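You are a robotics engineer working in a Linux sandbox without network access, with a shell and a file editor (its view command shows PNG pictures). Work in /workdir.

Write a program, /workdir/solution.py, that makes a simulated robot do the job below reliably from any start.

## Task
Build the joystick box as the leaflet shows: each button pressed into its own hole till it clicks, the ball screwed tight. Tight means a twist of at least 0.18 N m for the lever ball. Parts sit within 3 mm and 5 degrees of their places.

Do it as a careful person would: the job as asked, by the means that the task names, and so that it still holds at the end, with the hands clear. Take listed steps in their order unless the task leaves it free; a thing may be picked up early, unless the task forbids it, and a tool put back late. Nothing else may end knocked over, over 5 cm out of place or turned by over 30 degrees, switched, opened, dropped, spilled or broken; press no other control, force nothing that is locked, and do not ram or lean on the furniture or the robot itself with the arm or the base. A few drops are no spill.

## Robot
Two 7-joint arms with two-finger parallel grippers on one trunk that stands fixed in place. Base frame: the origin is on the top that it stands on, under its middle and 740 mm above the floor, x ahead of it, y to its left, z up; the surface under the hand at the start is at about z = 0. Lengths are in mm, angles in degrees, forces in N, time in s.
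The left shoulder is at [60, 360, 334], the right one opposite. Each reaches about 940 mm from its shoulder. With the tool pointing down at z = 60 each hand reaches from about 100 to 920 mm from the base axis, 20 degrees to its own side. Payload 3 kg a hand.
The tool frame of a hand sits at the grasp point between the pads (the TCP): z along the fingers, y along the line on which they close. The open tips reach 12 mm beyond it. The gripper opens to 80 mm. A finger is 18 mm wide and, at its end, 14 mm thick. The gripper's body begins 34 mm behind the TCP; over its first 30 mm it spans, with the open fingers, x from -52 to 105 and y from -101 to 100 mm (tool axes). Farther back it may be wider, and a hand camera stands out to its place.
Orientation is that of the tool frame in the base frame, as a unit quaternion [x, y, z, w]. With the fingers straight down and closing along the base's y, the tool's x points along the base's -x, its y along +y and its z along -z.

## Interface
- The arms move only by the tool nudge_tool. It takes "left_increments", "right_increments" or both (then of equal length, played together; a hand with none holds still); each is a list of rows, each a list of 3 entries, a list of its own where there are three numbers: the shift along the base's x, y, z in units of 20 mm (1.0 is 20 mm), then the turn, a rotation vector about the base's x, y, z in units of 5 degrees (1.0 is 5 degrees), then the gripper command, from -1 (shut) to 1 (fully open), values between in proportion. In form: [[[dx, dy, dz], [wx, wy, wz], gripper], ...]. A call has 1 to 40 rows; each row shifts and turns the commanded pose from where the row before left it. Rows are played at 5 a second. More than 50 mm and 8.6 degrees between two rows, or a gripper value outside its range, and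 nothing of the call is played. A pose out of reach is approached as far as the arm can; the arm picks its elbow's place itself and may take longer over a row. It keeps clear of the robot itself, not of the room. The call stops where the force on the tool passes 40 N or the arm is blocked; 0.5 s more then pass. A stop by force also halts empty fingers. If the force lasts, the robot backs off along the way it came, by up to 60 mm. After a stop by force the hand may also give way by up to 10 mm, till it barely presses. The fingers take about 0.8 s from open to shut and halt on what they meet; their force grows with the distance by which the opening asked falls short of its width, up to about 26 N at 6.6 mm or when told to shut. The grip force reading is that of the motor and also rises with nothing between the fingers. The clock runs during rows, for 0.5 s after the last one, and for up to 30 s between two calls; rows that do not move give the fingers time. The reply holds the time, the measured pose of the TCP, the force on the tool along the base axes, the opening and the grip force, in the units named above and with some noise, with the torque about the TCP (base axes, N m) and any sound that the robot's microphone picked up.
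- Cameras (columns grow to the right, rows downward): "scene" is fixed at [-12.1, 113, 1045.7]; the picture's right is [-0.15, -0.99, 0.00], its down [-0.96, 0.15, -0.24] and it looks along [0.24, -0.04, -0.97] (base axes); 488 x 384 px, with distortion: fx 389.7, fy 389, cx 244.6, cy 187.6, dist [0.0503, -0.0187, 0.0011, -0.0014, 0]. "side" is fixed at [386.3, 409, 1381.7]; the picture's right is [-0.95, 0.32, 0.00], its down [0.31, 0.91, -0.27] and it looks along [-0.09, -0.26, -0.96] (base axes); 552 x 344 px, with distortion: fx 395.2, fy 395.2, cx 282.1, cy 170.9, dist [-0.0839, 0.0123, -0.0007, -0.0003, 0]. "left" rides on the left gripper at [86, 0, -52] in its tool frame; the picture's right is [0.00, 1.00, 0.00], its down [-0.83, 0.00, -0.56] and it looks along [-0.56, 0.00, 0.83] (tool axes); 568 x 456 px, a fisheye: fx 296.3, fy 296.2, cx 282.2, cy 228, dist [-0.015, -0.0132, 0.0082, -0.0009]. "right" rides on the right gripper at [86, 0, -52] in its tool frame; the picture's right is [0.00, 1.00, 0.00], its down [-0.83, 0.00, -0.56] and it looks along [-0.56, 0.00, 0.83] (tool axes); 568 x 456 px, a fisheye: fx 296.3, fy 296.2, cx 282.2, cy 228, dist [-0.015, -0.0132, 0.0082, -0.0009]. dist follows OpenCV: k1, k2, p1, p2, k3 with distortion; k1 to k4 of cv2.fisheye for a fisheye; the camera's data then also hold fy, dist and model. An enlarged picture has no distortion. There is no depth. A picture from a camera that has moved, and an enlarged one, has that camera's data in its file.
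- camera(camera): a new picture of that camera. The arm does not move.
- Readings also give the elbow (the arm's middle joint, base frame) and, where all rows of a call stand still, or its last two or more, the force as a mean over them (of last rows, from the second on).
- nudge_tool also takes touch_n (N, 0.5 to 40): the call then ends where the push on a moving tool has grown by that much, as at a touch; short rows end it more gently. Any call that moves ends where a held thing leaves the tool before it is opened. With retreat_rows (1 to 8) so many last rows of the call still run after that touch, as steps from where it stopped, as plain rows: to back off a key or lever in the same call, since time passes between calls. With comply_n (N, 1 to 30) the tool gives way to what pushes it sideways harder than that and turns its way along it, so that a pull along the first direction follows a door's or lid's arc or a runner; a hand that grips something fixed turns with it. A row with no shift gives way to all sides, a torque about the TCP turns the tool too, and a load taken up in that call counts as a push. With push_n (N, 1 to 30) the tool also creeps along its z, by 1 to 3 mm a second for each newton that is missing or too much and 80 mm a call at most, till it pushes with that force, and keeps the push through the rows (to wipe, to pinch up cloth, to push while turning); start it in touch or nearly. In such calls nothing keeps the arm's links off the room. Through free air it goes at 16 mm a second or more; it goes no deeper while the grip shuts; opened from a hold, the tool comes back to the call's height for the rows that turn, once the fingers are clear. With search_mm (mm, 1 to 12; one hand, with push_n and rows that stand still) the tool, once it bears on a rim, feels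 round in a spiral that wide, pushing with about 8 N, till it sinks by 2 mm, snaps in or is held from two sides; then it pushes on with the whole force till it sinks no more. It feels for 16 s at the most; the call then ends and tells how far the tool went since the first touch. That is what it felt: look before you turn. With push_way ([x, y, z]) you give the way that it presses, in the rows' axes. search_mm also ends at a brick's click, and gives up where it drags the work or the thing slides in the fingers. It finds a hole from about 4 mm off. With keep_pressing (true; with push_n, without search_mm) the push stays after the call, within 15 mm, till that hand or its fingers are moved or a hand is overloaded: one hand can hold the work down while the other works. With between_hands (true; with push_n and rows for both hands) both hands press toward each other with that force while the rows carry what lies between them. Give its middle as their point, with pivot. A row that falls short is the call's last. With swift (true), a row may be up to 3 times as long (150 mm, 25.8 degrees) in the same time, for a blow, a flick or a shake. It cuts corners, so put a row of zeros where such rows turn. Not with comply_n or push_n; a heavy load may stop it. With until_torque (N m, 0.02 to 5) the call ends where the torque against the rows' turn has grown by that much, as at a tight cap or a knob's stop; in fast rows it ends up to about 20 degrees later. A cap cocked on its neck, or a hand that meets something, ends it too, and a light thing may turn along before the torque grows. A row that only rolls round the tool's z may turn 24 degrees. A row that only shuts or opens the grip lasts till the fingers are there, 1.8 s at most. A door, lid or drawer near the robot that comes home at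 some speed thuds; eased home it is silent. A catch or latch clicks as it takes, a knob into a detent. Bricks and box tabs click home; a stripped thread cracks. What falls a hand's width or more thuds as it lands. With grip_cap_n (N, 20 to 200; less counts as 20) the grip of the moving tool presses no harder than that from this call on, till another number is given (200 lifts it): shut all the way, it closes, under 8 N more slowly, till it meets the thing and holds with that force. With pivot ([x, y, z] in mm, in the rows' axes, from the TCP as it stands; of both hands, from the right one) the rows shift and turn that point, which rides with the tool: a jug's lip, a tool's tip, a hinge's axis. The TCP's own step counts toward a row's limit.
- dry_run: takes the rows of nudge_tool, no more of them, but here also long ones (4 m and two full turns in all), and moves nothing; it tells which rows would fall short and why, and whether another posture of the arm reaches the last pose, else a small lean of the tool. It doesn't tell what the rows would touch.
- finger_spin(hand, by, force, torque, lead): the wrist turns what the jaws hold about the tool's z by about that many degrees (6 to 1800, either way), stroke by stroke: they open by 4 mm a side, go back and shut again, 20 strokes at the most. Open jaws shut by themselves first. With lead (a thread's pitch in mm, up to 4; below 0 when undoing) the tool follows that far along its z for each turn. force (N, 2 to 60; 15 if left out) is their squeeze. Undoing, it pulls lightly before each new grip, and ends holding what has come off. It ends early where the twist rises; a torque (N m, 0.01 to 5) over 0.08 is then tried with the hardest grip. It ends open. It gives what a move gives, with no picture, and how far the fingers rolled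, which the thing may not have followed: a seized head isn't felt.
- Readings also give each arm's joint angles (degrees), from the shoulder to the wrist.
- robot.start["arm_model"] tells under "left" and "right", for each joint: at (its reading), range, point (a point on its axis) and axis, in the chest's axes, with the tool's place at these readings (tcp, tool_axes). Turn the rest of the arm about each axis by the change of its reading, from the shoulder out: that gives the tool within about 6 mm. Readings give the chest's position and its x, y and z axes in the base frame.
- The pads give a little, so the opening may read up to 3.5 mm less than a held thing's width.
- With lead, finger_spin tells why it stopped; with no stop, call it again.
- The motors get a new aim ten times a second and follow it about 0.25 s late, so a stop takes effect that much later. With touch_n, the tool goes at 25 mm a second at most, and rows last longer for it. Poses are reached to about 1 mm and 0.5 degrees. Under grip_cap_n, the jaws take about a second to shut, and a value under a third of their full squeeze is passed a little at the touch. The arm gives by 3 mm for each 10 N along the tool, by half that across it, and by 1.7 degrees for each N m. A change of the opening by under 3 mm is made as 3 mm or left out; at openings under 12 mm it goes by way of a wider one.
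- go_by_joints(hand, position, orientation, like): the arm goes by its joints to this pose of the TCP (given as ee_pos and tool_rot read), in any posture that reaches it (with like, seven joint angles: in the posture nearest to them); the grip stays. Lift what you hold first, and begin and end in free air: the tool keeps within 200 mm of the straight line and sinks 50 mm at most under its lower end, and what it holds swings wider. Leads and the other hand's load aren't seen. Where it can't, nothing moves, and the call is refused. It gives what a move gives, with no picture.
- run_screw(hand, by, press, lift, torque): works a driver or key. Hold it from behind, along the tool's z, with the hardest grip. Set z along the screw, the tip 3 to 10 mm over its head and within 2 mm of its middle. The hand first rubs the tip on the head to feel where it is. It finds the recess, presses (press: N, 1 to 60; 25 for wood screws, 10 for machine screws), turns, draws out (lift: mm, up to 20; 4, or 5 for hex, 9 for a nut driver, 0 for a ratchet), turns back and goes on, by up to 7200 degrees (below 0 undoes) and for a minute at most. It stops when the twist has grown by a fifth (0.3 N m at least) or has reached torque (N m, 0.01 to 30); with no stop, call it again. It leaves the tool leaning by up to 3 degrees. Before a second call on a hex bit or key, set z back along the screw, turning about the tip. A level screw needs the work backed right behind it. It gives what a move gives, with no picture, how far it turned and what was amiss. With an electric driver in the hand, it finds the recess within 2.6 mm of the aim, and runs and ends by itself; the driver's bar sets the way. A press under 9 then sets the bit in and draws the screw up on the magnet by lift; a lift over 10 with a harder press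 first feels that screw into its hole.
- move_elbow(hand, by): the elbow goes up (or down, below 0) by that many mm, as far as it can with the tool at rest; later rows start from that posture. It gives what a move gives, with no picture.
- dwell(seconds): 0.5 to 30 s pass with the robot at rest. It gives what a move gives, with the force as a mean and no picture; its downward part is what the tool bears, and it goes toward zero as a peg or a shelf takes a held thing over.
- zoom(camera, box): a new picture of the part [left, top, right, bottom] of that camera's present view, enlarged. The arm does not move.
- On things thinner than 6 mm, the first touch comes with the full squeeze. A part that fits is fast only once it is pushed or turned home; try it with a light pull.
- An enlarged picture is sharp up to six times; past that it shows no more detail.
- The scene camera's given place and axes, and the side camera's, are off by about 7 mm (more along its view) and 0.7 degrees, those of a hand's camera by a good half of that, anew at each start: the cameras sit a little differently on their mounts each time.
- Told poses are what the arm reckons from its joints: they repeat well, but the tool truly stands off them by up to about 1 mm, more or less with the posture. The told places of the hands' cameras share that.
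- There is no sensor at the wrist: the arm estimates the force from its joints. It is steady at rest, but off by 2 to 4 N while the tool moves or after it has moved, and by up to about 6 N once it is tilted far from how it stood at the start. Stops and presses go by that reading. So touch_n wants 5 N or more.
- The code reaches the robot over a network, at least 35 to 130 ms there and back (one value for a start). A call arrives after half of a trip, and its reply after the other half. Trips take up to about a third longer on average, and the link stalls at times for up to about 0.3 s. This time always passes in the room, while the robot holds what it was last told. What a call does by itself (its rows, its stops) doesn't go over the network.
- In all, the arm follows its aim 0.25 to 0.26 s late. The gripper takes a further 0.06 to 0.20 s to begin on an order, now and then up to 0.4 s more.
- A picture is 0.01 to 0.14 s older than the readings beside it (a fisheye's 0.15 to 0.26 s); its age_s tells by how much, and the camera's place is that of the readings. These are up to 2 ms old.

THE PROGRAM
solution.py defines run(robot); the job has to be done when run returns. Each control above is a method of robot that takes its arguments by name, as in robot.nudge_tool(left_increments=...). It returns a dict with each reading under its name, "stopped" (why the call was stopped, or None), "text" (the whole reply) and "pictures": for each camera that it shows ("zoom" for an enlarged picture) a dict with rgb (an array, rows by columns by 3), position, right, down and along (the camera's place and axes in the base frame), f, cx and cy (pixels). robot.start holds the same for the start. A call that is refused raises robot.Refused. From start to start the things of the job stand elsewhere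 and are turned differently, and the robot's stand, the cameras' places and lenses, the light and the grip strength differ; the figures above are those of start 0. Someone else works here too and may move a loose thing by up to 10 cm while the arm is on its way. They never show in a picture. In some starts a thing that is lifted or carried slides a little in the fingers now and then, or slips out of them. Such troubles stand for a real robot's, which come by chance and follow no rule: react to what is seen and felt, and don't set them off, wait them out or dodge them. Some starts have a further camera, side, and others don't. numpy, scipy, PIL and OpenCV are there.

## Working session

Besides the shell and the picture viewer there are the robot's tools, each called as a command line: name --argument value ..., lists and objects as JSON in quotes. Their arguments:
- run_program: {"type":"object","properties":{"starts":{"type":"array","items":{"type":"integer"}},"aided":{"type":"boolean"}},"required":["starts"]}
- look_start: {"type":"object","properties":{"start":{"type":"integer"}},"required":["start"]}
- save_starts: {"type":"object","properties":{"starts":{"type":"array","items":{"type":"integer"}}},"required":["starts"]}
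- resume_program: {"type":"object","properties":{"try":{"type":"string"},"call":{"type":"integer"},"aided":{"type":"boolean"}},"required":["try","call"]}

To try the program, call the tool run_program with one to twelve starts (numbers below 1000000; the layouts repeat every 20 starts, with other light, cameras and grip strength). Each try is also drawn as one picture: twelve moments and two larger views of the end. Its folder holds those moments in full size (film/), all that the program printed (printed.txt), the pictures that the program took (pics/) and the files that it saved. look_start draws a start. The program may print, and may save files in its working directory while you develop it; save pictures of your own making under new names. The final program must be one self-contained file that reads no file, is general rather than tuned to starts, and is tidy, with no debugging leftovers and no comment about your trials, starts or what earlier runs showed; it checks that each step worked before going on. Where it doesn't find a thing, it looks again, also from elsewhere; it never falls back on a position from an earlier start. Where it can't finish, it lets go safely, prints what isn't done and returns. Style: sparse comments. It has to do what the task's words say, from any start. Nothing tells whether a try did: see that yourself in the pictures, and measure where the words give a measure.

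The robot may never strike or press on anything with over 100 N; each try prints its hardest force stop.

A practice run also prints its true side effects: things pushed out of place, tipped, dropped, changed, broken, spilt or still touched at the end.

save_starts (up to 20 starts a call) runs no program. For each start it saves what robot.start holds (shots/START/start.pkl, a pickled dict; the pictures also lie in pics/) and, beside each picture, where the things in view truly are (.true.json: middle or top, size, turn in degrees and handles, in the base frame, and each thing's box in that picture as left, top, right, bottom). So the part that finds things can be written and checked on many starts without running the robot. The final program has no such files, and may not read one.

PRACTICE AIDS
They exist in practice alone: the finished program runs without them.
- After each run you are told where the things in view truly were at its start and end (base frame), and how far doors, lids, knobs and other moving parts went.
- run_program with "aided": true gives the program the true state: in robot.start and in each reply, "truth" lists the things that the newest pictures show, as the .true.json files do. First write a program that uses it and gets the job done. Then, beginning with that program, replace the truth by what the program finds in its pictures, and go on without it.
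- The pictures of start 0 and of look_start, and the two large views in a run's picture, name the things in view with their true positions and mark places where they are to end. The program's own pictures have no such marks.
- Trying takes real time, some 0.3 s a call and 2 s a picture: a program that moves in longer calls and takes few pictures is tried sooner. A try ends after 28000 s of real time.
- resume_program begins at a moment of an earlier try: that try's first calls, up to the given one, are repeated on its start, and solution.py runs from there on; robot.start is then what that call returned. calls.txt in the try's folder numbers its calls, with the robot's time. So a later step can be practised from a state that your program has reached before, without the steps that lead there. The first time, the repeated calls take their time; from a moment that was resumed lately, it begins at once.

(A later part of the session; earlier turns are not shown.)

```bash
cd /workdir && ls && wc -l src/*.py my/*.py
```

```text
my
pics
runs
shots
solution.py
src
start0
    90 src/a_head.py
   145 src/b_shapes.py
   189 src/c_view.py
   283 src/d_scene.py
   193 src/e_arm.py
   243 src/f_plan.py
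   421 src/g_job.py
    46 my/base.py
     6 my/build.py
    49 my/casefit.py
  1564 my/core.py
    18 my/ds.py
     5 my/e1.py
    17 my/e2.py
     7 my/e3.py
    23 my/e4.py
    13 my/e5.py
     9 my/e6.py
     9 my/e7.py
    13 my/e8.py
     9 my/e9.py
    12 my/fk.py
    30 my/geo.py
    86 my/log.py
    27 my/meas.py
    15 my/mont.py
    24 my/o1.py
    10 my/o10.py
    32 my/o11.py
    12 my/o12.py
    16 my/o13.py
    26 my/o2.py
    25 my/o3.py
    17 my/o4.py
    22 my/o5.py
    10 my/o6.py
    19 my/o7.py
     8 my/o8.py
    13 my/o9.py
    14 my/p1.py
    17 my/p2.py
    17 my/p3.py
    21 my/rec.py
    11 my/showdry.py
    70 my/sim.py
     4 my/sub.py
    29 my/t_body.py
    46 my/t_collect.py
    30 my/t_elbow.py
    33 my/t_wall.py
    12 my/tab.py
     6 my/truth.py
  4066 total
```

```bash
cd /workdir && cat src/a_head.py src/b_shapes.py src/e_arm.py
```

```text
"""Assembles the joystick box: eight buttons, then sleeve, dust washer and lever ball."""
from contextlib import suppress
from dataclasses import dataclass
from functools import lru_cache
from itertools import islice, product

import cv2
import numpy as np
from scipy.ndimage import gaussian_filter1d
from scipy.spatial.transform import Rotation

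UP = np.array([0.0, 0.0, 1.0])
TOOL_DOWN = np.diag([-1.0, 1.0, -1.0])
CAMERA_PLACE = np.array([86.0, 0.0, -52.0])
CAMERA_AXES = np.array([[0, 1, 0], [-0.8267, 0, -0.5626], [-0.5626, 0, 0.8267]]).T

# The kit, in mm. Places on the case are from the middle of its top.
BOARD_TOP, CASE_TOP = 9.0, 59.0
BOARD_HALF, CASE_HALF = np.array([150.0, 400.0]), np.array([85.0, 140.0])
SHAFT, SHAFT_HEIGHT = np.array([-12.0, 88.0, 0.0]), 41.0
HOLES = {"teal": (58, 44), "purple": (58, 4),
         "red": (4, -4), "yellow": (16, -46), "green": (12, -88),
         "blue": (-40, -4), "white": (-28, -46), "orange": (-32, -88)}
SMALL_BUTTONS = ("teal", "purple")
STEPS = [*HOLES, "sleeve", "washer", "ball"]


class Trouble(Exception):
    """A step did not go as planned."""


def unit(v):
    return v / (np.linalg.norm(v, axis=-1, keepdims=True) + 1e-12)


def turn(vector):
    return Rotation.from_rotvec(vector, degrees=True).as_matrix()


def turn_between(first, second):
    return Rotation.from_matrix(second @ first.T).as_rotvec(degrees=True)


def angle(a, b):
    return np.degrees(np.arccos(np.clip(unit(a) @ unit(b), -1, 1)))


def swing(a, b):
    """Rotation vector of the shortest turn from direction a to direction b."""
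    return unit(np.cross(a, b)) * angle(a, b)


def wrap(degrees):
    return (degrees + 180) % 360 - 180


def heading(v):
    return np.degrees(np.arctan2(v[1], v[0]))


def tool_axes(yaw, pitch=0.0):
    return turn(UP * yaw) @ turn([0, pitch, 0]) @ TOOL_DOWN


@dataclass
class Pose:
    p: np.ndarray
    R: np.ndarray

    def __matmul__(self, other):
        return Pose(self.out(other.p), self.R @ other.R)

    def inverse(self):
        return Pose(-self.p @ self.R, self.R.T)

    def out(self, points):
        return np.asarray(points) @ self.R.T + self.p

    def into(self, points):
        return (np.asarray(points) - self.p) @ self.R

    def shifted(self, shift):
        return Pose(self.p + shift, self.R)

    def nudged(self, change):
        return Pose(self.p + change[:3], turn(change[3:]) @ self.R)

    @property
    def axis(self):
        return self.R[:, 2]


def circle(centre, radius, count):
    """Points and tangents of a circle about the z axis."""
    a = np.linspace(0, 2 * np.pi, count, endpoint=False)
    radial = np.c_[np.cos(a), np.sin(a), 0 * a]
    return np.hstack([centre + radius * radial, np.cross(UP, radial)])


def segment(start, end, spacing):
    start, end = np.asarray(start, float), np.asarray(end, float)
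    count = max(1, round(np.linalg.norm(end - start) / spacing))
    points = start + (np.arange(count)[:, None] + 0.5) / count * (end - start)
    return np.hstack([points, np.tile(unit(end - start), (count, 1))])


def rectangle(half, spacing, middle=(0, 0)):
    corners = np.array([[1, 1, 0], [-1, 1, 0], [-1, -1, 0], [1, -1, 0]]) * [*half, 0] + [*middle, 0]
    return np.vstack([segment(corners[i - 1], corners[i], spacing) for i in range(4)])


def box_gap(points, low, high):
    beyond = np.maximum(np.subtract(low, points), points - high)
    return np.linalg.norm(np.maximum(beyond, 0), axis=-1) + np.minimum(beyond.max(-1), 0)


def cylinder_gap(points, radius, low, high):
    flat = np.stack([np.hypot(points[..., 0], points[..., 1]), points[..., 2]], -1)
    return box_gap(flat, [-radius, low], [radius, high])


def box_hides(frame, low, high, eye, points):
    eye = frame.into(eye)
    ray = frame.into(points) - eye + 1e-9
    a, b = (low - eye) / ray, (high - eye) / ray
    enter, leave = np.minimum(a, b).max(-1), np.maximum(a, b).min(-1)
    return (enter < leave) & (enter < 1) & (leave > 0)


class Turned:
    """A part that is round about its z axis, given as (height, radius) corners from foot to top."""

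    def __init__(self, corners, bore=0.0, creases=(0, 1)):
        self.corners = np.array(corners, float)
        self.half_height = self.corners[-1, 0] / 2
        self.corners[:, 0] -= self.half_height
        self.radius, self.bore = self.corners[:, 1].max(), bore
        self.half_size = np.array([self.radius, self.radius, self.half_height])
        closed = np.vstack([[-self.half_height, 0], self.corners, [self.half_height, 0]])
        normals = np.diff(closed, axis=0)[:, ::-1] * [-1, 1]
        self.rims = [(circle(UP * z, r, max(24, round(2.5 * r))), None if i in creases else normals[i:i + 2])
                     for i, (z, r) in enumerate(self.corners)]
        self.rims += [(circle(UP * z, bore, 24), None) for z in self.corners[[0, -1], 0] if bore]
        levels = np.r_[self.corners[:, 0], np.linspace(-self.half_height, self.half_height, 7)[1:-1]]
        self.skin = np.vstack([circle(UP * z, np.interp(z, *self.corners.T), 24) for z in levels])[:, :3]

    def contours(self, eye):
        lines = []
        for rim, normals in self.rims:
            if normals is not None:
                sight = eye - rim[:, :3]
                facing = np.c_[sight[:, 2], (sight * np.cross(rim[:, 3:], UP)).sum(1)] @ normals.T
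                rim = rim[facing.prod(1) < 0]
            lines.append(rim)
        for (z0, r0), (z1, r1) in zip(self.corners, self.corners[1:]):
            if r0 == r1 < np.hypot(*eye[:2]):
                aside = np.degrees(np.arccos(r0 / np.hypot(*eye[:2])))
                for bearing in heading(eye) + np.array([aside, -aside]):
                    point = turn(UP * bearing)[:, 0] * r0
                    lines.append(segment(point + UP * z0, point + UP * z1, 2))
        return lines

    def outline(self, eye):
        """The edges seen from eye, as points and tangents."""
        edges = np.vstack(self.contours(eye))
        points = edges[:, None, :3]
        probes = points + unit(eye - points) * np.geomspace(0.5, 45, 22)[:, None]
        r = np.hypot(probes[..., 0], probes[..., 1])
        solid = (r < np.interp(probes[..., 2], *self.corners.T, left=0, right=0) - 0.12) & (r > self.bore + 0.12)
        return edges[~solid.any(1)]


class Ball(Turned):
    """A sphere with a flat foot and a threaded hole in it."""

    def __init__(self, radius, foot):
        z = np.linspace(-foot, radius, 12)
        super().__init__(np.c_[z + foot, np.sqrt(radius ** 2 - z ** 2)])
        self.middle = UP * (foot - self.half_height)
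        self.radius = radius

    def contours(self, eye):
        sight = eye - self.middle
        back = self.radius ** 2 / np.linalg.norm(sight)
        ring = circle(UP * back, np.sqrt(self.radius ** 2 - back ** 2), 90)
        facing = turn(swing(UP, sight))
        ring = np.hstack([ring[:, :3] @ facing.T + self.middle, ring[:, 3:] @ facing.T])
        foot = [circle(-UP * self.half_height, r, 16) for r in (self.corners[0, 1], 3) if eye[2] < -self.half_height]
        return [ring[ring[:, 2] > -self.half_height], *foot]


def button(hole):
    body, flange, cap = hole - 0.3, hole + 1.9, hole - 2.7
    return Turned([(0, body - 1.2), (2, body), (20, body), (20.01, flange), (25.4, flange), (26.1, flange - 0.6),
                   (26.11, cap), (28.2, cap), (29.3, cap - 1.1), (30, 1)], creases=(0, 2, 3, 6))


def hole_radius(name):
    return 12.0 if name in SMALL_BUTTONS else 15.0


SHAPES = {name: button(hole_radius(name)) for name in HOLES}
SHAPES["sleeve"] = Turned([(0, 7), (32, 7)], bore=5)
SHAPES["washer"] = Turned([(0, 18.85), (2, 18.85)], bore=7.65)
SHAPES["ball"] = Ball(17.5, 15.5)

BADGE, BADGE_RADIUS = np.array([31.5, 68.7, 0.0]), 8.6
LEAFLET_SLOPE, LEAFLET_LENGTH, LEAFLET_HALF_WIDTH = turn([0, -60, 0]), 308.0, 210.5
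PANEL_MIDDLE, PANEL_HALF = (51.0, -135.2), np.array([34.2, 56.8])


def case_edges(filled=()):
    holes = [circle(np.r_[place, 0], hole_radius(name), 32) for name, place in HOLES.items()
             if name not in filled]
    return np.vstack([rectangle(CASE_HALF, 5), circle(BADGE, BADGE_RADIUS, 32), *holes])


def on_leaflet(edges):
    """From the sheet's plane (x up the slope, y across) to the frame at the leaflet's foot."""
    return (edges.reshape(-1, 3) @ LEAFLET_SLOPE.T).reshape(edges.shape)


def hand_boxes(opening):
    """The hand in the tool frame: two pads, their stems, the body and the camera."""
    half = opening / 2
    finger = [((-9, half, -9), (9, half + 14, 12)), ((-10, half + 2, -20), (10, half + 26, -4)),
              ((-10, half + 12, -34), (10, half + 40, -14))]
    boxes = [(np.minimum(np.multiply(a, m), np.multiply(b, m)), np.maximum(np.multiply(a, m), np.multiply(b, m)))
             for a, b in finger for m in ((1, 1, 1), (1, -1, 1))]
    body = [((-24, -102, -110), (24, 102, -34)), ((-32, -60, -105), (32, 60, -50)),
            ((-52, -20, -86), (-24, 20, -43))]
    return boxes + [tuple(np.array(box, float)) for box in body]


CAMERA_BOXES = [((68, -16, -72), (105, 16, -34)), ((24, -12, -90), (80, 12, -60))]


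def easy_yaw(hand, place):
    """The tool's heading at which the last joint stands in the middle of its range."""
    return heading(place - SHOULDERS[hand]) + (45 if hand == "right" else -45)


def lean_and_yaw(hand, pose):
    lean = swing(-UP, pose.axis)
    yaw, easy = heading(-(turn(-lean) @ pose.R)[:, 0]), easy_yaw(hand, pose.p)
    return lean, easy + wrap(yaw - easy)


def glide(hand, start, end, step=45.0):
    """Poses from start to end that ease in and out and turn the wrist the way that it can go."""
    (lean, yaw), (last_lean, last_yaw) = lean_and_yaw(hand, start), lean_and_yaw(hand, end)
    size = max(np.linalg.norm(end.p - start.p) / step, (np.linalg.norm(last_lean - lean) + abs(last_yaw - yaw)) / 8.4)
    ramp = min(3, int(size + 0.5))
    count = int(np.ceil(size)) + ramp or 1
    speed = np.minimum(np.minimum(np.arange(1, count + 1), np.arange(count, 0, -1)), ramp + 1)
    return [Pose(start.p + t * (end.p - start.p),
                 turn(lean + t * (last_lean - lean)) @ tool_axes(yaw + t * (last_yaw - yaw)))
            for t in np.cumsum(speed) / speed.sum()]


def stacked(poses):
    return np.array([pose.p for pose in poses]), np.array([pose.R for pose in poses])


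class Chain:
    """The joints of an arm. The robot turns them as little as it can, so their angles can be foreseen."""

    def __init__(self, start, hand):
        model, chest = start["arm_model"][hand], Pose(np.array(start["chest position"]), np.array(start["chest axes"]).T)
        self.at, (self.low, self.high) = np.array(model["at"]), np.array(model["range"]).T
        self.low[3] = 40
        self.points, self.axes = chest.out(model["point"]), unit(model["axis"] @ chest.R.T)
        self.tool = chest @ Pose(np.array(model["tcp"]), Rotation.from_matrix(model["tool_axes"]).as_matrix().T)

    def frames(self, angles):
        """For each posture: the joints' points and axes, and the tool's place and axes."""
        turns = turn(((angles - self.at).T[..., None] * self.axes[:, None]).reshape(-1, 3)).reshape(7, -1, 3, 3)
        rotation, shift, points, axes = np.eye(3)[None], np.zeros((len(angles), 3)), [], []
        for point, axis, step in zip(self.points, self.axes, turns):
            points.append(rotation @ point + shift)
            rotation = rotation @ step
            axes.append(rotation @ axis)
            shift = points[-1] - rotation @ point
        return np.stack(points, 1), np.stack(axes, 1), rotation @ self.tool.p + shift, rotation @ self.tool.R

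    def step(self, angles, places, tools):
        """Turns the joints towards these tool poses. Also gives how far off the tool was."""
        points, axes, place, tool = self.frames(angles)
        miss = np.c_[(places - place) / 1000, Rotation.from_matrix(tools @ tool.transpose(0, 2, 1)).as_rotvec()]
        size = np.linalg.norm(miss * [4, 4, 4, 1, 1, 1], axis=1)
        slopes = np.concatenate([np.cross(axes, place[:, None] - points) / 1000, axes], -1)
        pull = np.linalg.solve(slopes.transpose(0, 2, 1) @ slopes + 1e-4 * np.eye(6), miss[..., None])
        return angles + np.degrees(slopes @ pull)[..., 0] / np.maximum(1, size / 0.4)[:, None], size

    def track(self, angles, path):
        """The postures along a path."""
        postures = [angles[None]]
        for pose in path:
            postures.append(self.step(self.step(postures[-1], pose.p, pose.R)[0], pose.p, pose.R)[0])
        return np.vstack(postures)

    def postures(self, poses):
        """A posture with the elbow up for each pose, or NaN if there is none."""
        places, tools = stacked(poses)
        angles = np.tile([0.0, -10, 0, 135, 0, 55, -45], (len(poses), 1))
        angles[:, 0] = self.axes[0, 2] * heading((places - self.points[0]).T)
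        for _ in range(14):
            angles, miss = self.step(angles, places, tools)
        angles[:, 6] = wrap(angles[:, 6] + 45) - 45
        return np.where(miss[:, None] < 0.01, angles, np.nan)

    def margins(self, angles):
        return np.minimum(angles - self.low, self.high - angles)

    def balls(self, angles):
        """Centres and radii of balls that wrap the elbow, the forearm and the wrist."""
        points, axes, _, _ = self.frames(angles)
        elbow, wrist, inward = points[:, 3], points[:, 5], self.axes[0, 2] * axes[:, 5]
        forearm = wrist + 200 * unit(elbow - wrist)
        centres = [elbow + 45 * axes[:, 3], elbow - 45 * axes[:, 3], forearm, wrist, wrist + 65 * inward,
                   (forearm + wrist) / 2 + 55 * inward]
        return np.stack(centres, 1), np.array([56, 56, 75, 70, 68, 68])


class Arm:
    def __init__(self, robot, hand):
        self.robot, self.hand, self.chain = robot, hand, Chain(robot.start, hand)
        self.mount, self.opening = np.zeros(6), 80.0
        self.holds = self.held = None
        self.clicks = 0
        self.read(robot.start)
        self.aim = self.pose

    def read(self, reply):
        self.pose = Pose(np.array(reply[f"{self.hand}_ee_pos"], float),
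                         Rotation.from_quat(reply[f"{self.hand}_tool_rot"]).as_matrix())
        self.angles = np.array(reply[f"{self.hand}_joint angles"], float)
        self.width = reply[f"{self.hand}_grip_width"]
        self.force = np.array(reply[f"{self.hand}_force"], float)
        self.clicks += any(sound in str(reply.get("heard")) for sound in ("snap", "click"))

    def rows(self, path):
        return {f"{self.hand}_increments": [
            [((end.p - start.p) / 20).tolist(), (turn_between(start.R, end.R) / 5).tolist(), self.opening / 40 - 1]
            for start, end in zip([self.aim, *path], path)]}

    def try_out(self, path):
        path = path[::-1][::len(path) // 40 + 1][::-1]
        return self.robot.dry_run(**self.rows(path))["text"]

    def follow(self, path, **options):
        for first in range(0, len(path), 40):
            part = path[first:first + 40]
            reply = self.robot.nudge_tool(**self.rows(part), **options)
            self.read(reply)
            self.aim = part[-1]
            if reply["stopped"]:
                break
        if reply["stopped"] or not self.is_at(self.aim, 3, 2):
            self.aim = self.pose
        if self.holds and self.width < 8:
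            name, self.holds = self.holds, None
            raise Trouble(f"the {name} part slipped out of the fingers")
        if reply["stopped"] and not options:
            raise Trouble(reply["stopped"])
        return reply

    def is_at(self, pose, distance, degrees):
        return (np.linalg.norm(pose.p - self.pose.p) < distance
                and np.linalg.norm(turn_between(self.pose.R, pose.R)) < degrees)

    def shift(self, by, step=20.0, **options):
        count = max(1, int(np.ceil(np.linalg.norm(by) / step)))
        path = [self.aim.shifted(by * (i + 1) / count) for i in range(count)]
        return self.follow(path + path[-1:], **options)

    def move(self, goal, step=20.0):
        path = glide(self.hand, self.aim, goal, step)
        self.follow(path + path[-1:])

    def settle(self, goal, within):
        """Takes out what the hand lacks of a nearby goal."""
        for _ in range(4):
            if np.linalg.norm((goal.p - self.pose.p) * [1, 1, 0.5]) < within:
                break
            self.shift(goal.p - self.pose.p, 10)

    def press(self, depth):
        """Sinks the aim a little, so that the arm's give makes the force."""
        path = [self.aim.shifted(-UP * depth * share) for share in (0.25, 0.5, 0.75, 1, 1, 1)]
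        if not self.follow(path, touch_n=30)["stopped"]:
            self.aim = path[-1]

    def stay(self, rows, **options):
        return self.follow([self.aim] * rows, **options)

    def grip(self, opening):
        self.opening = float(np.clip(opening, 0, 80))
        self.stay(2)

    def let_go(self, opening):
        self.holds = None
        self.grip(opening)

    def spin(self, by, torque):
        """Screws in what the jaws hold. Tells whether the torque was reached."""
        reply = self.robot.finger_spin(hand=self.hand, by=by, force=15, torque=torque, lead=1.0)
        self.read(reply)
        self.holds, self.aim, self.opening = None, self.pose, self.width
        return "torque asked" in (reply["stopped"] or "")

    def view(self, reply, key):
        return View(reply["pictures"][key], self.pose.p, self.mount, self.width)

    def look(self):
        return self.view(self.robot.camera(camera=self.hand), self.hand)

    def zoom(self, point, radius):
        """An enlarged picture of what lies within radius of a point."""
        wide = self.robot.start["pictures"][self.hand]
        lens = View(wide, self.pose.p, self.mount, self.width)
        lens.tool = self.pose
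        lens.set_mount(self.mount)
        size = np.array(wide["rgb"].shape[1::-1])
        half = int(np.clip(radius * lens.scale(point), 47, 0.4 * size.min()))
        middle = np.clip(lens.project(point), half + 1, size - half - 1).astype(int)
        box = [int(edge) for edge in (*(middle - half), *(middle + half))]
        return self.view(self.robot.zoom(camera=self.hand, box=box), "zoom")
```

```bash
cd /workdir && cat src/f_plan.py
```

```text
STANDOFF, HOVER = 65.0, 22.0
DIRECT, STANDING, LAYING = 0, 8, 16


@dataclass
class Handling:
    """How a kind of part is gripped and fitted. Leans are the tool's against the part's axis."""
    width: float
    grips: tuple  # places along the part's axis
    backs: tuple  # how far behind that place the TCP may stay
    fitting_leans: tuple
    standing_tilts: tuple  # it comes to stand if it is let go with these tilts
    lying_tilts: tuple
    entry: float  # heights over the seat: where it meets the case or the shaft,
    inside: float  # where it is surely guided,
    releases: tuple  # and where it may be let go


HANDLING = {name: Handling(2 * SHAPES[name].radius, (8,), (5,), (-20, 35), (0, 7, 14, 20), (83,), 20, 16.5, (13,))
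            for name in HOLES}
HANDLING["sleeve"] = Handling(14, (11, 0), (0, 7, 13), (-20, 80), (0, 7), (90,), 41, 25, (1, 12, 22))
HANDLING["washer"] = Handling(38, (0,), (7.5, 11.5), (-10, 20), (0, 7), (), 41, 28, (5, 8, 12))
HANDLING["ball"] = Handling(35, (SHAPES["ball"].middle[2],), (0,), (-2, 2), (0, 7), (), 9, 6.5, (0,))


@dataclass
class Grasp:
    cost: float
    arm: Arm
    tool: Pose
    opening: float


def open_width(name):
    return HANDLING[name].width + 12


def box_points(low, high, spacing):
    """Points on the edges of a box and on the face that looks along z."""
    axes = [np.linspace(a, b, int(np.ceil((b - a) / spacing)) + 1) for a, b in zip(low, high)]
    points = np.stack(np.meshgrid(*axes), -1).reshape(-1, 3)
    faces = (np.isclose(points, low) | np.isclose(points, high)).sum(1)
    return points[(faces > 1) | np.isclose(points[:, 2], high[2])]


@lru_cache
def hand_points(opening):
    """Points on the hand and in the wrist behind it, and the margin that each wants."""
    boxes = [(box, 7, 0) for box in hand_boxes(opening)[:2]] + [(box, 12, 1) for box in hand_boxes(opening)[2:6]]
    boxes += [(box, 15, 3) for box in hand_boxes(opening)[6:] + CAMERA_BOXES]
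    parts = [(box_points(*box, spacing), margin) for box, spacing, margin in boxes]
    parts += [(-behind * UP[None], radius) for behind, radius in ((135, 50), (175, 55), (215, 68), (260, 68))]
    return (np.vstack([points for points, _ in parts]),
            np.concatenate([np.full(len(points), margin) for points, margin in parts]))


def clearance(scene, points, margins, without=None):
    """The floor is known well, so its gap counts fourfold."""
    return np.minimum(scene.gap(points, without) - margins, 4 * (scene.floor_gap(points) - margins)).min(1)


def room(scene, poses, opening, without=None, load=()):
    """The clearance of the hand and its load at each pose."""
    places, axes = stacked(poses)
    points, margins = hand_points(round(opening))
    points, margins = np.vstack([points, *load]), np.r_[margins, np.zeros(len(load))]
    return clearance(scene, places[:, None] + points @ axes.transpose(0, 2, 1), margins, without)


def burdens(scene, arm, tools, opening, without=None, least=1.5):
    """How awkward and how cramped each tool pose is; endless where it cannot be taken."""
    angles = arm.chain.postures(tools)
    margins = arm.chain.margins(angles)
    usable = np.flatnonzero(margins.min(1) > 3)
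    costs = np.full(len(tools), np.inf)
    if len(usable):
        angles, margins, tools = angles[usable], margins[usable], [tools[i] for i in usable]
        for_arm, for_hand = clearance(scene, *arm.chain.balls(angles)), room(scene, tools, opening, without)
        cost = (1.5 * ((angles[:, 6] + 45) / 100) ** 2 + np.array([angle(tool.axis, -UP) for tool in tools]) / 30
                + np.maximum(0, 12 - margins).sum(1) / 3 + np.maximum(0, 104 - angles[:, 3]) / 25
                + np.maximum(0, 20 - for_arm) / 10 + 0.7 * np.maximum(0, 10 - for_hand))
        costs[usable] = np.where((for_arm > 0) & (for_hand > least), cost, np.inf)
    return costs


def cheapest(costs, options):
    return [options[i] for i in np.argsort(costs) if np.isfinite(costs[i])]


def turning(arm, tools):
    return np.array([np.linalg.norm(turn_between(arm.aim.R, tool.R)) for tool in tools])


def ways_out(scene, hand, pose):
    """A pose itself, and poses ever farther out in the open from it."""
    def in_the_open(height, reach):
        place = np.r_[np.clip(pose.p[0], 260, scene.leaflet.p[0] - 60), pose.p[1], 0]
        shoulder = SHOULDERS[hand] * [1, 1, 0]
        place = shoulder + unit(place - shoulder) * max(reach, np.linalg.norm(place - shoulder))
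        return place + UP * max(height, pose.p[2])

    return [pose, Pose(np.r_[pose.p[:2], max(150, pose.p[2])], pose.R), Pose(in_the_open(160, 340), pose.R),
            Pose(in_the_open(260, 400), pose.R), Pose(in_the_open(280, 430), turn(swing(pose.axis, -UP)) @ pose.R)]


def can_follow(scene, arm, path):
    """Whether the joints stay in their ranges and the links in the clear."""
    angles = arm.chain.track(arm.angles, path)
    gaps, margins = clearance(scene, *arm.chain.balls(angles)), arm.chain.margins(angles).min(1)
    return gaps.min() > min(0, gaps[0] - 2) and margins.min() > min(1.5, margins[0] - 0.5)


def find_route(scene, arm, stops):
    """A clear path that the arm can follow to the first of the stops, if it can go on to the others too."""
    hand, ends = arm.hand, [arm.aim, stops[0]]
    load = arm.held.out(SHAPES[arm.holds].skin[::3]) if arm.holds else ()
    opening = arm.width if arm.holds else arm.opening
    spare = room(scene, ends, opening, load=load) - 2
    corners = [corner for end in ends for corner in ways_out(scene, hand, end)]
    onward = [pose for a, b in zip(stops, stops[1:]) for pose in glide(hand, a, b)]

    @lru_cache
    def is_clear(a, b):
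        poses = glide(hand, corners[a], corners[b], 20)
        needed = [gap + 0.1 * np.linalg.norm(stacked(poses)[0] - end.p, axis=1) for gap, end in zip(spare, ends)]
        return np.all(room(scene, poses, opening, load=load) >= np.minimum(np.min(needed, axis=0), 18))

    tried = -1
    for i, j in sorted(product(range(5), repeat=2), key=sum):
        legs = [(a, b) for a, b in ((0, i), (i, 5 + j), (5 + j, 5))
                if np.linalg.norm(corners[a].p - corners[b].p) > 1 or a < 5 <= b]
        if min(i, j) <= tried or not all(is_clear(*leg) for leg in legs):
            continue
        path = [pose for a, b in legs for pose in glide(hand, corners[a], corners[b], 30 if arm.holds else 45)]
        if can_follow(scene, arm, path + onward):
            verdict = arm.try_out(path + onward)
            if "fall short" not in verdict:
                return path
            if "no clear posture" in verdict:
                break
            tried = max(1, min(i, j))
    return None


def grasp_cost(how, lean):
    """A part is fitted as it is gripped, or stood up first, or even laid down handier before that."""
    if how.fitting_leans[0] <= lean <= how.fitting_leans[1]:
        return DIRECT + abs(lean) / 12
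    excess = max(0, -25 - lean, lean - 50)
    return STANDING + excess / 6 if excess <= how.standing_tilts[-1] else LAYING


def grasps(name, part):
    """The ways to grip a part, as cost and tool pose: across its axis, or a lying button from any side."""
    how, yaws = HANDLING[name], np.arange(0, 360, 7.5)
    for axis in (part.axis, -part.axis) if name == "sleeve" else (part.axis,):
        across = unit(np.cross(UP, axis + [1e-4, 0, 0]))
        frame = np.c_[np.cross(across, axis), across, axis]
        for lean in range(-130, 131, 5):
            for axes in frame @ turn(np.outer(yaws, UP)) @ tool_axes(0, lean):
                if axes[2, 2] < -0.55 and abs(axes[2, 1]) < 0.36:
                    for (i, grip), (j, back) in product(enumerate(how.grips), enumerate(how.backs)):
                        yield (grasp_cost(how, lean) + 6 * abs(axes[2, 1]) + i + j,
                               Pose(part.p + axis * grip - axes[:, 2] * back, axes))
    if name in HOLES and angle(part.axis, UP) > 45:
        for yaw, lean, back in product(yaws[::2], range(-25, 56, 5), (5, 8)):
            axes = tool_axes(yaw, lean)
            yield LAYING + back / 2, Pose(part.p - axes[:, 2] * back, axes)


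def rank_grasps(scene, arms, name, part):
    """Grasps with room for the hand, best first. In a tight spot, wide open jaws may sweep a button to their middle."""
    options, ranked = sorted(grasps(name, part), key=lambda grasp: grasp[0]), []
    for aside, first in product((0, 15, -15) if name in HOLES else (0,), range(0, len(options), 250)):
        costs = np.array([cost + abs(aside) / 3 for cost, _ in options[first:first + 250]])
        if sum(grasp.cost < costs[0] + 4 for grasp in ranked) > 40:
            continue
        tools = [tool.shifted(aside * tool.R[:, 1]) for _, tool in options[first:first + 250]]
        opening = open_width(name) + 2 * abs(aside)
        for i, arm in enumerate(arms):
            totals = costs + burdens(scene, arm, tools, opening, name) + 0.7 * i
            ranked += [Grasp(total, arm, tool, opening) for total, tool in zip(totals, tools) if np.isfinite(total)]
    return sorted(ranked, key=lambda grasp: grasp.cost)


def backed(tool, by):
    return tool.shifted(-by * tool.axis)


def has_way_back(scene, tool, opening, without=None):
    return room(scene, [backed(tool, by) for by in (12, 25, 45, STANDOFF)], opening, without).min() > 1.5


def facing(point, distance, axes):
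    """The tool's pose with these axes whose camera has a point in plain view."""
    eye = Pose(np.zeros(3), axes) @ Pose(CAMERA_PLACE, CAMERA_AXES)
    return Pose(point - eye.out(unit(np.array([0, -0.15, 1])) * distance), axes)


def holding_at(held, place, yaw, tilt=0.0):
    """The tool's pose that has a held part's middle at a place and its axis tilted by that much."""
    upright = swing(TOOL_DOWN @ held.axis, UP)
    axes = turn(UP * yaw) @ turn(upright - unit(upright) * tilt) @ TOOL_DOWN
    return Pose(place - axes @ held.p, axes)


def lean_in_hand(held):
    """The pitch that the tool needs to have a held part upright."""
    return np.copysign(angle(held.axis, -UP), held.axis[0])


def free_places(scene, near):
    """Flat places with room all round, the handiest first."""
    grid = np.array([[x, y, 0.0] for x in range(200, 500, 30) for y in range(-350, 460, 30)])
    grid[:, 2] = scene.floor(grid)
    gaps = scene.gap(grid + UP * 15)
    reach = np.min([np.linalg.norm((grid - shoulder)[:, :2], axis=1) for shoulder in SHOULDERS.values()], axis=0)
    cost = 0.3 * np.linalg.norm(grid - near, axis=1) + 5 * np.maximum(0, 110 - gaps) + 2 * np.maximum(0, 350 - reach)
    places = []
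    for i in np.argsort(cost):
        if gaps[i] > 40 and scene.is_flat(grid[i], 36) and all(np.linalg.norm(grid[i] - at) > 50 for at in places):
            places.append(grid[i])
    return places[:8]


def placings(scene, arm, arms):
    """Tool poses that stand the held part on a free place, then those that lay it down for a better grasp."""
    name, how = arm.holds, HANDLING[arm.holds]
    places, tips = free_places(scene, arm.pose.p), hand_points(round(open_width(name)))[0][:80]
    for tilt in how.standing_tilts + how.lying_tilts:
        lying, tool = tilt in how.lying_tilts, holding_at(arm.held, np.zeros(3), 0, tilt)
        rise = max(-(tool @ arm.held).out(SHAPES[name].skin)[:, 2].min(), 1.5 - tool.out(tips)[:, 2].min())
        yaws = range(0, 360, 30 if lying else 15)
        tools = [holding_at(arm.held, place + UP * rise, yaw, tilt) for place in places for yaw in yaws]
        costs = burdens(scene, arm, tools, open_width(name), least=4) + turning(arm, tools) / 150
        tools = cheapest(costs + np.arange(len(tools)) // len(yaws) * 0.6, tools)
        tools = [tool for tool in tools[:40] if has_way_back(scene, tool, open_width(name))]
        if lying:
            regrasps = [rank_grasps(scene, arms, name, tool @ arm.held) for tool in tools[:16]]
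            tools = cheapest([ranked[0].cost + i / 8 if ranked else np.inf for i, ranked in enumerate(regrasps)], tools)
        yield from tools[:8]
```

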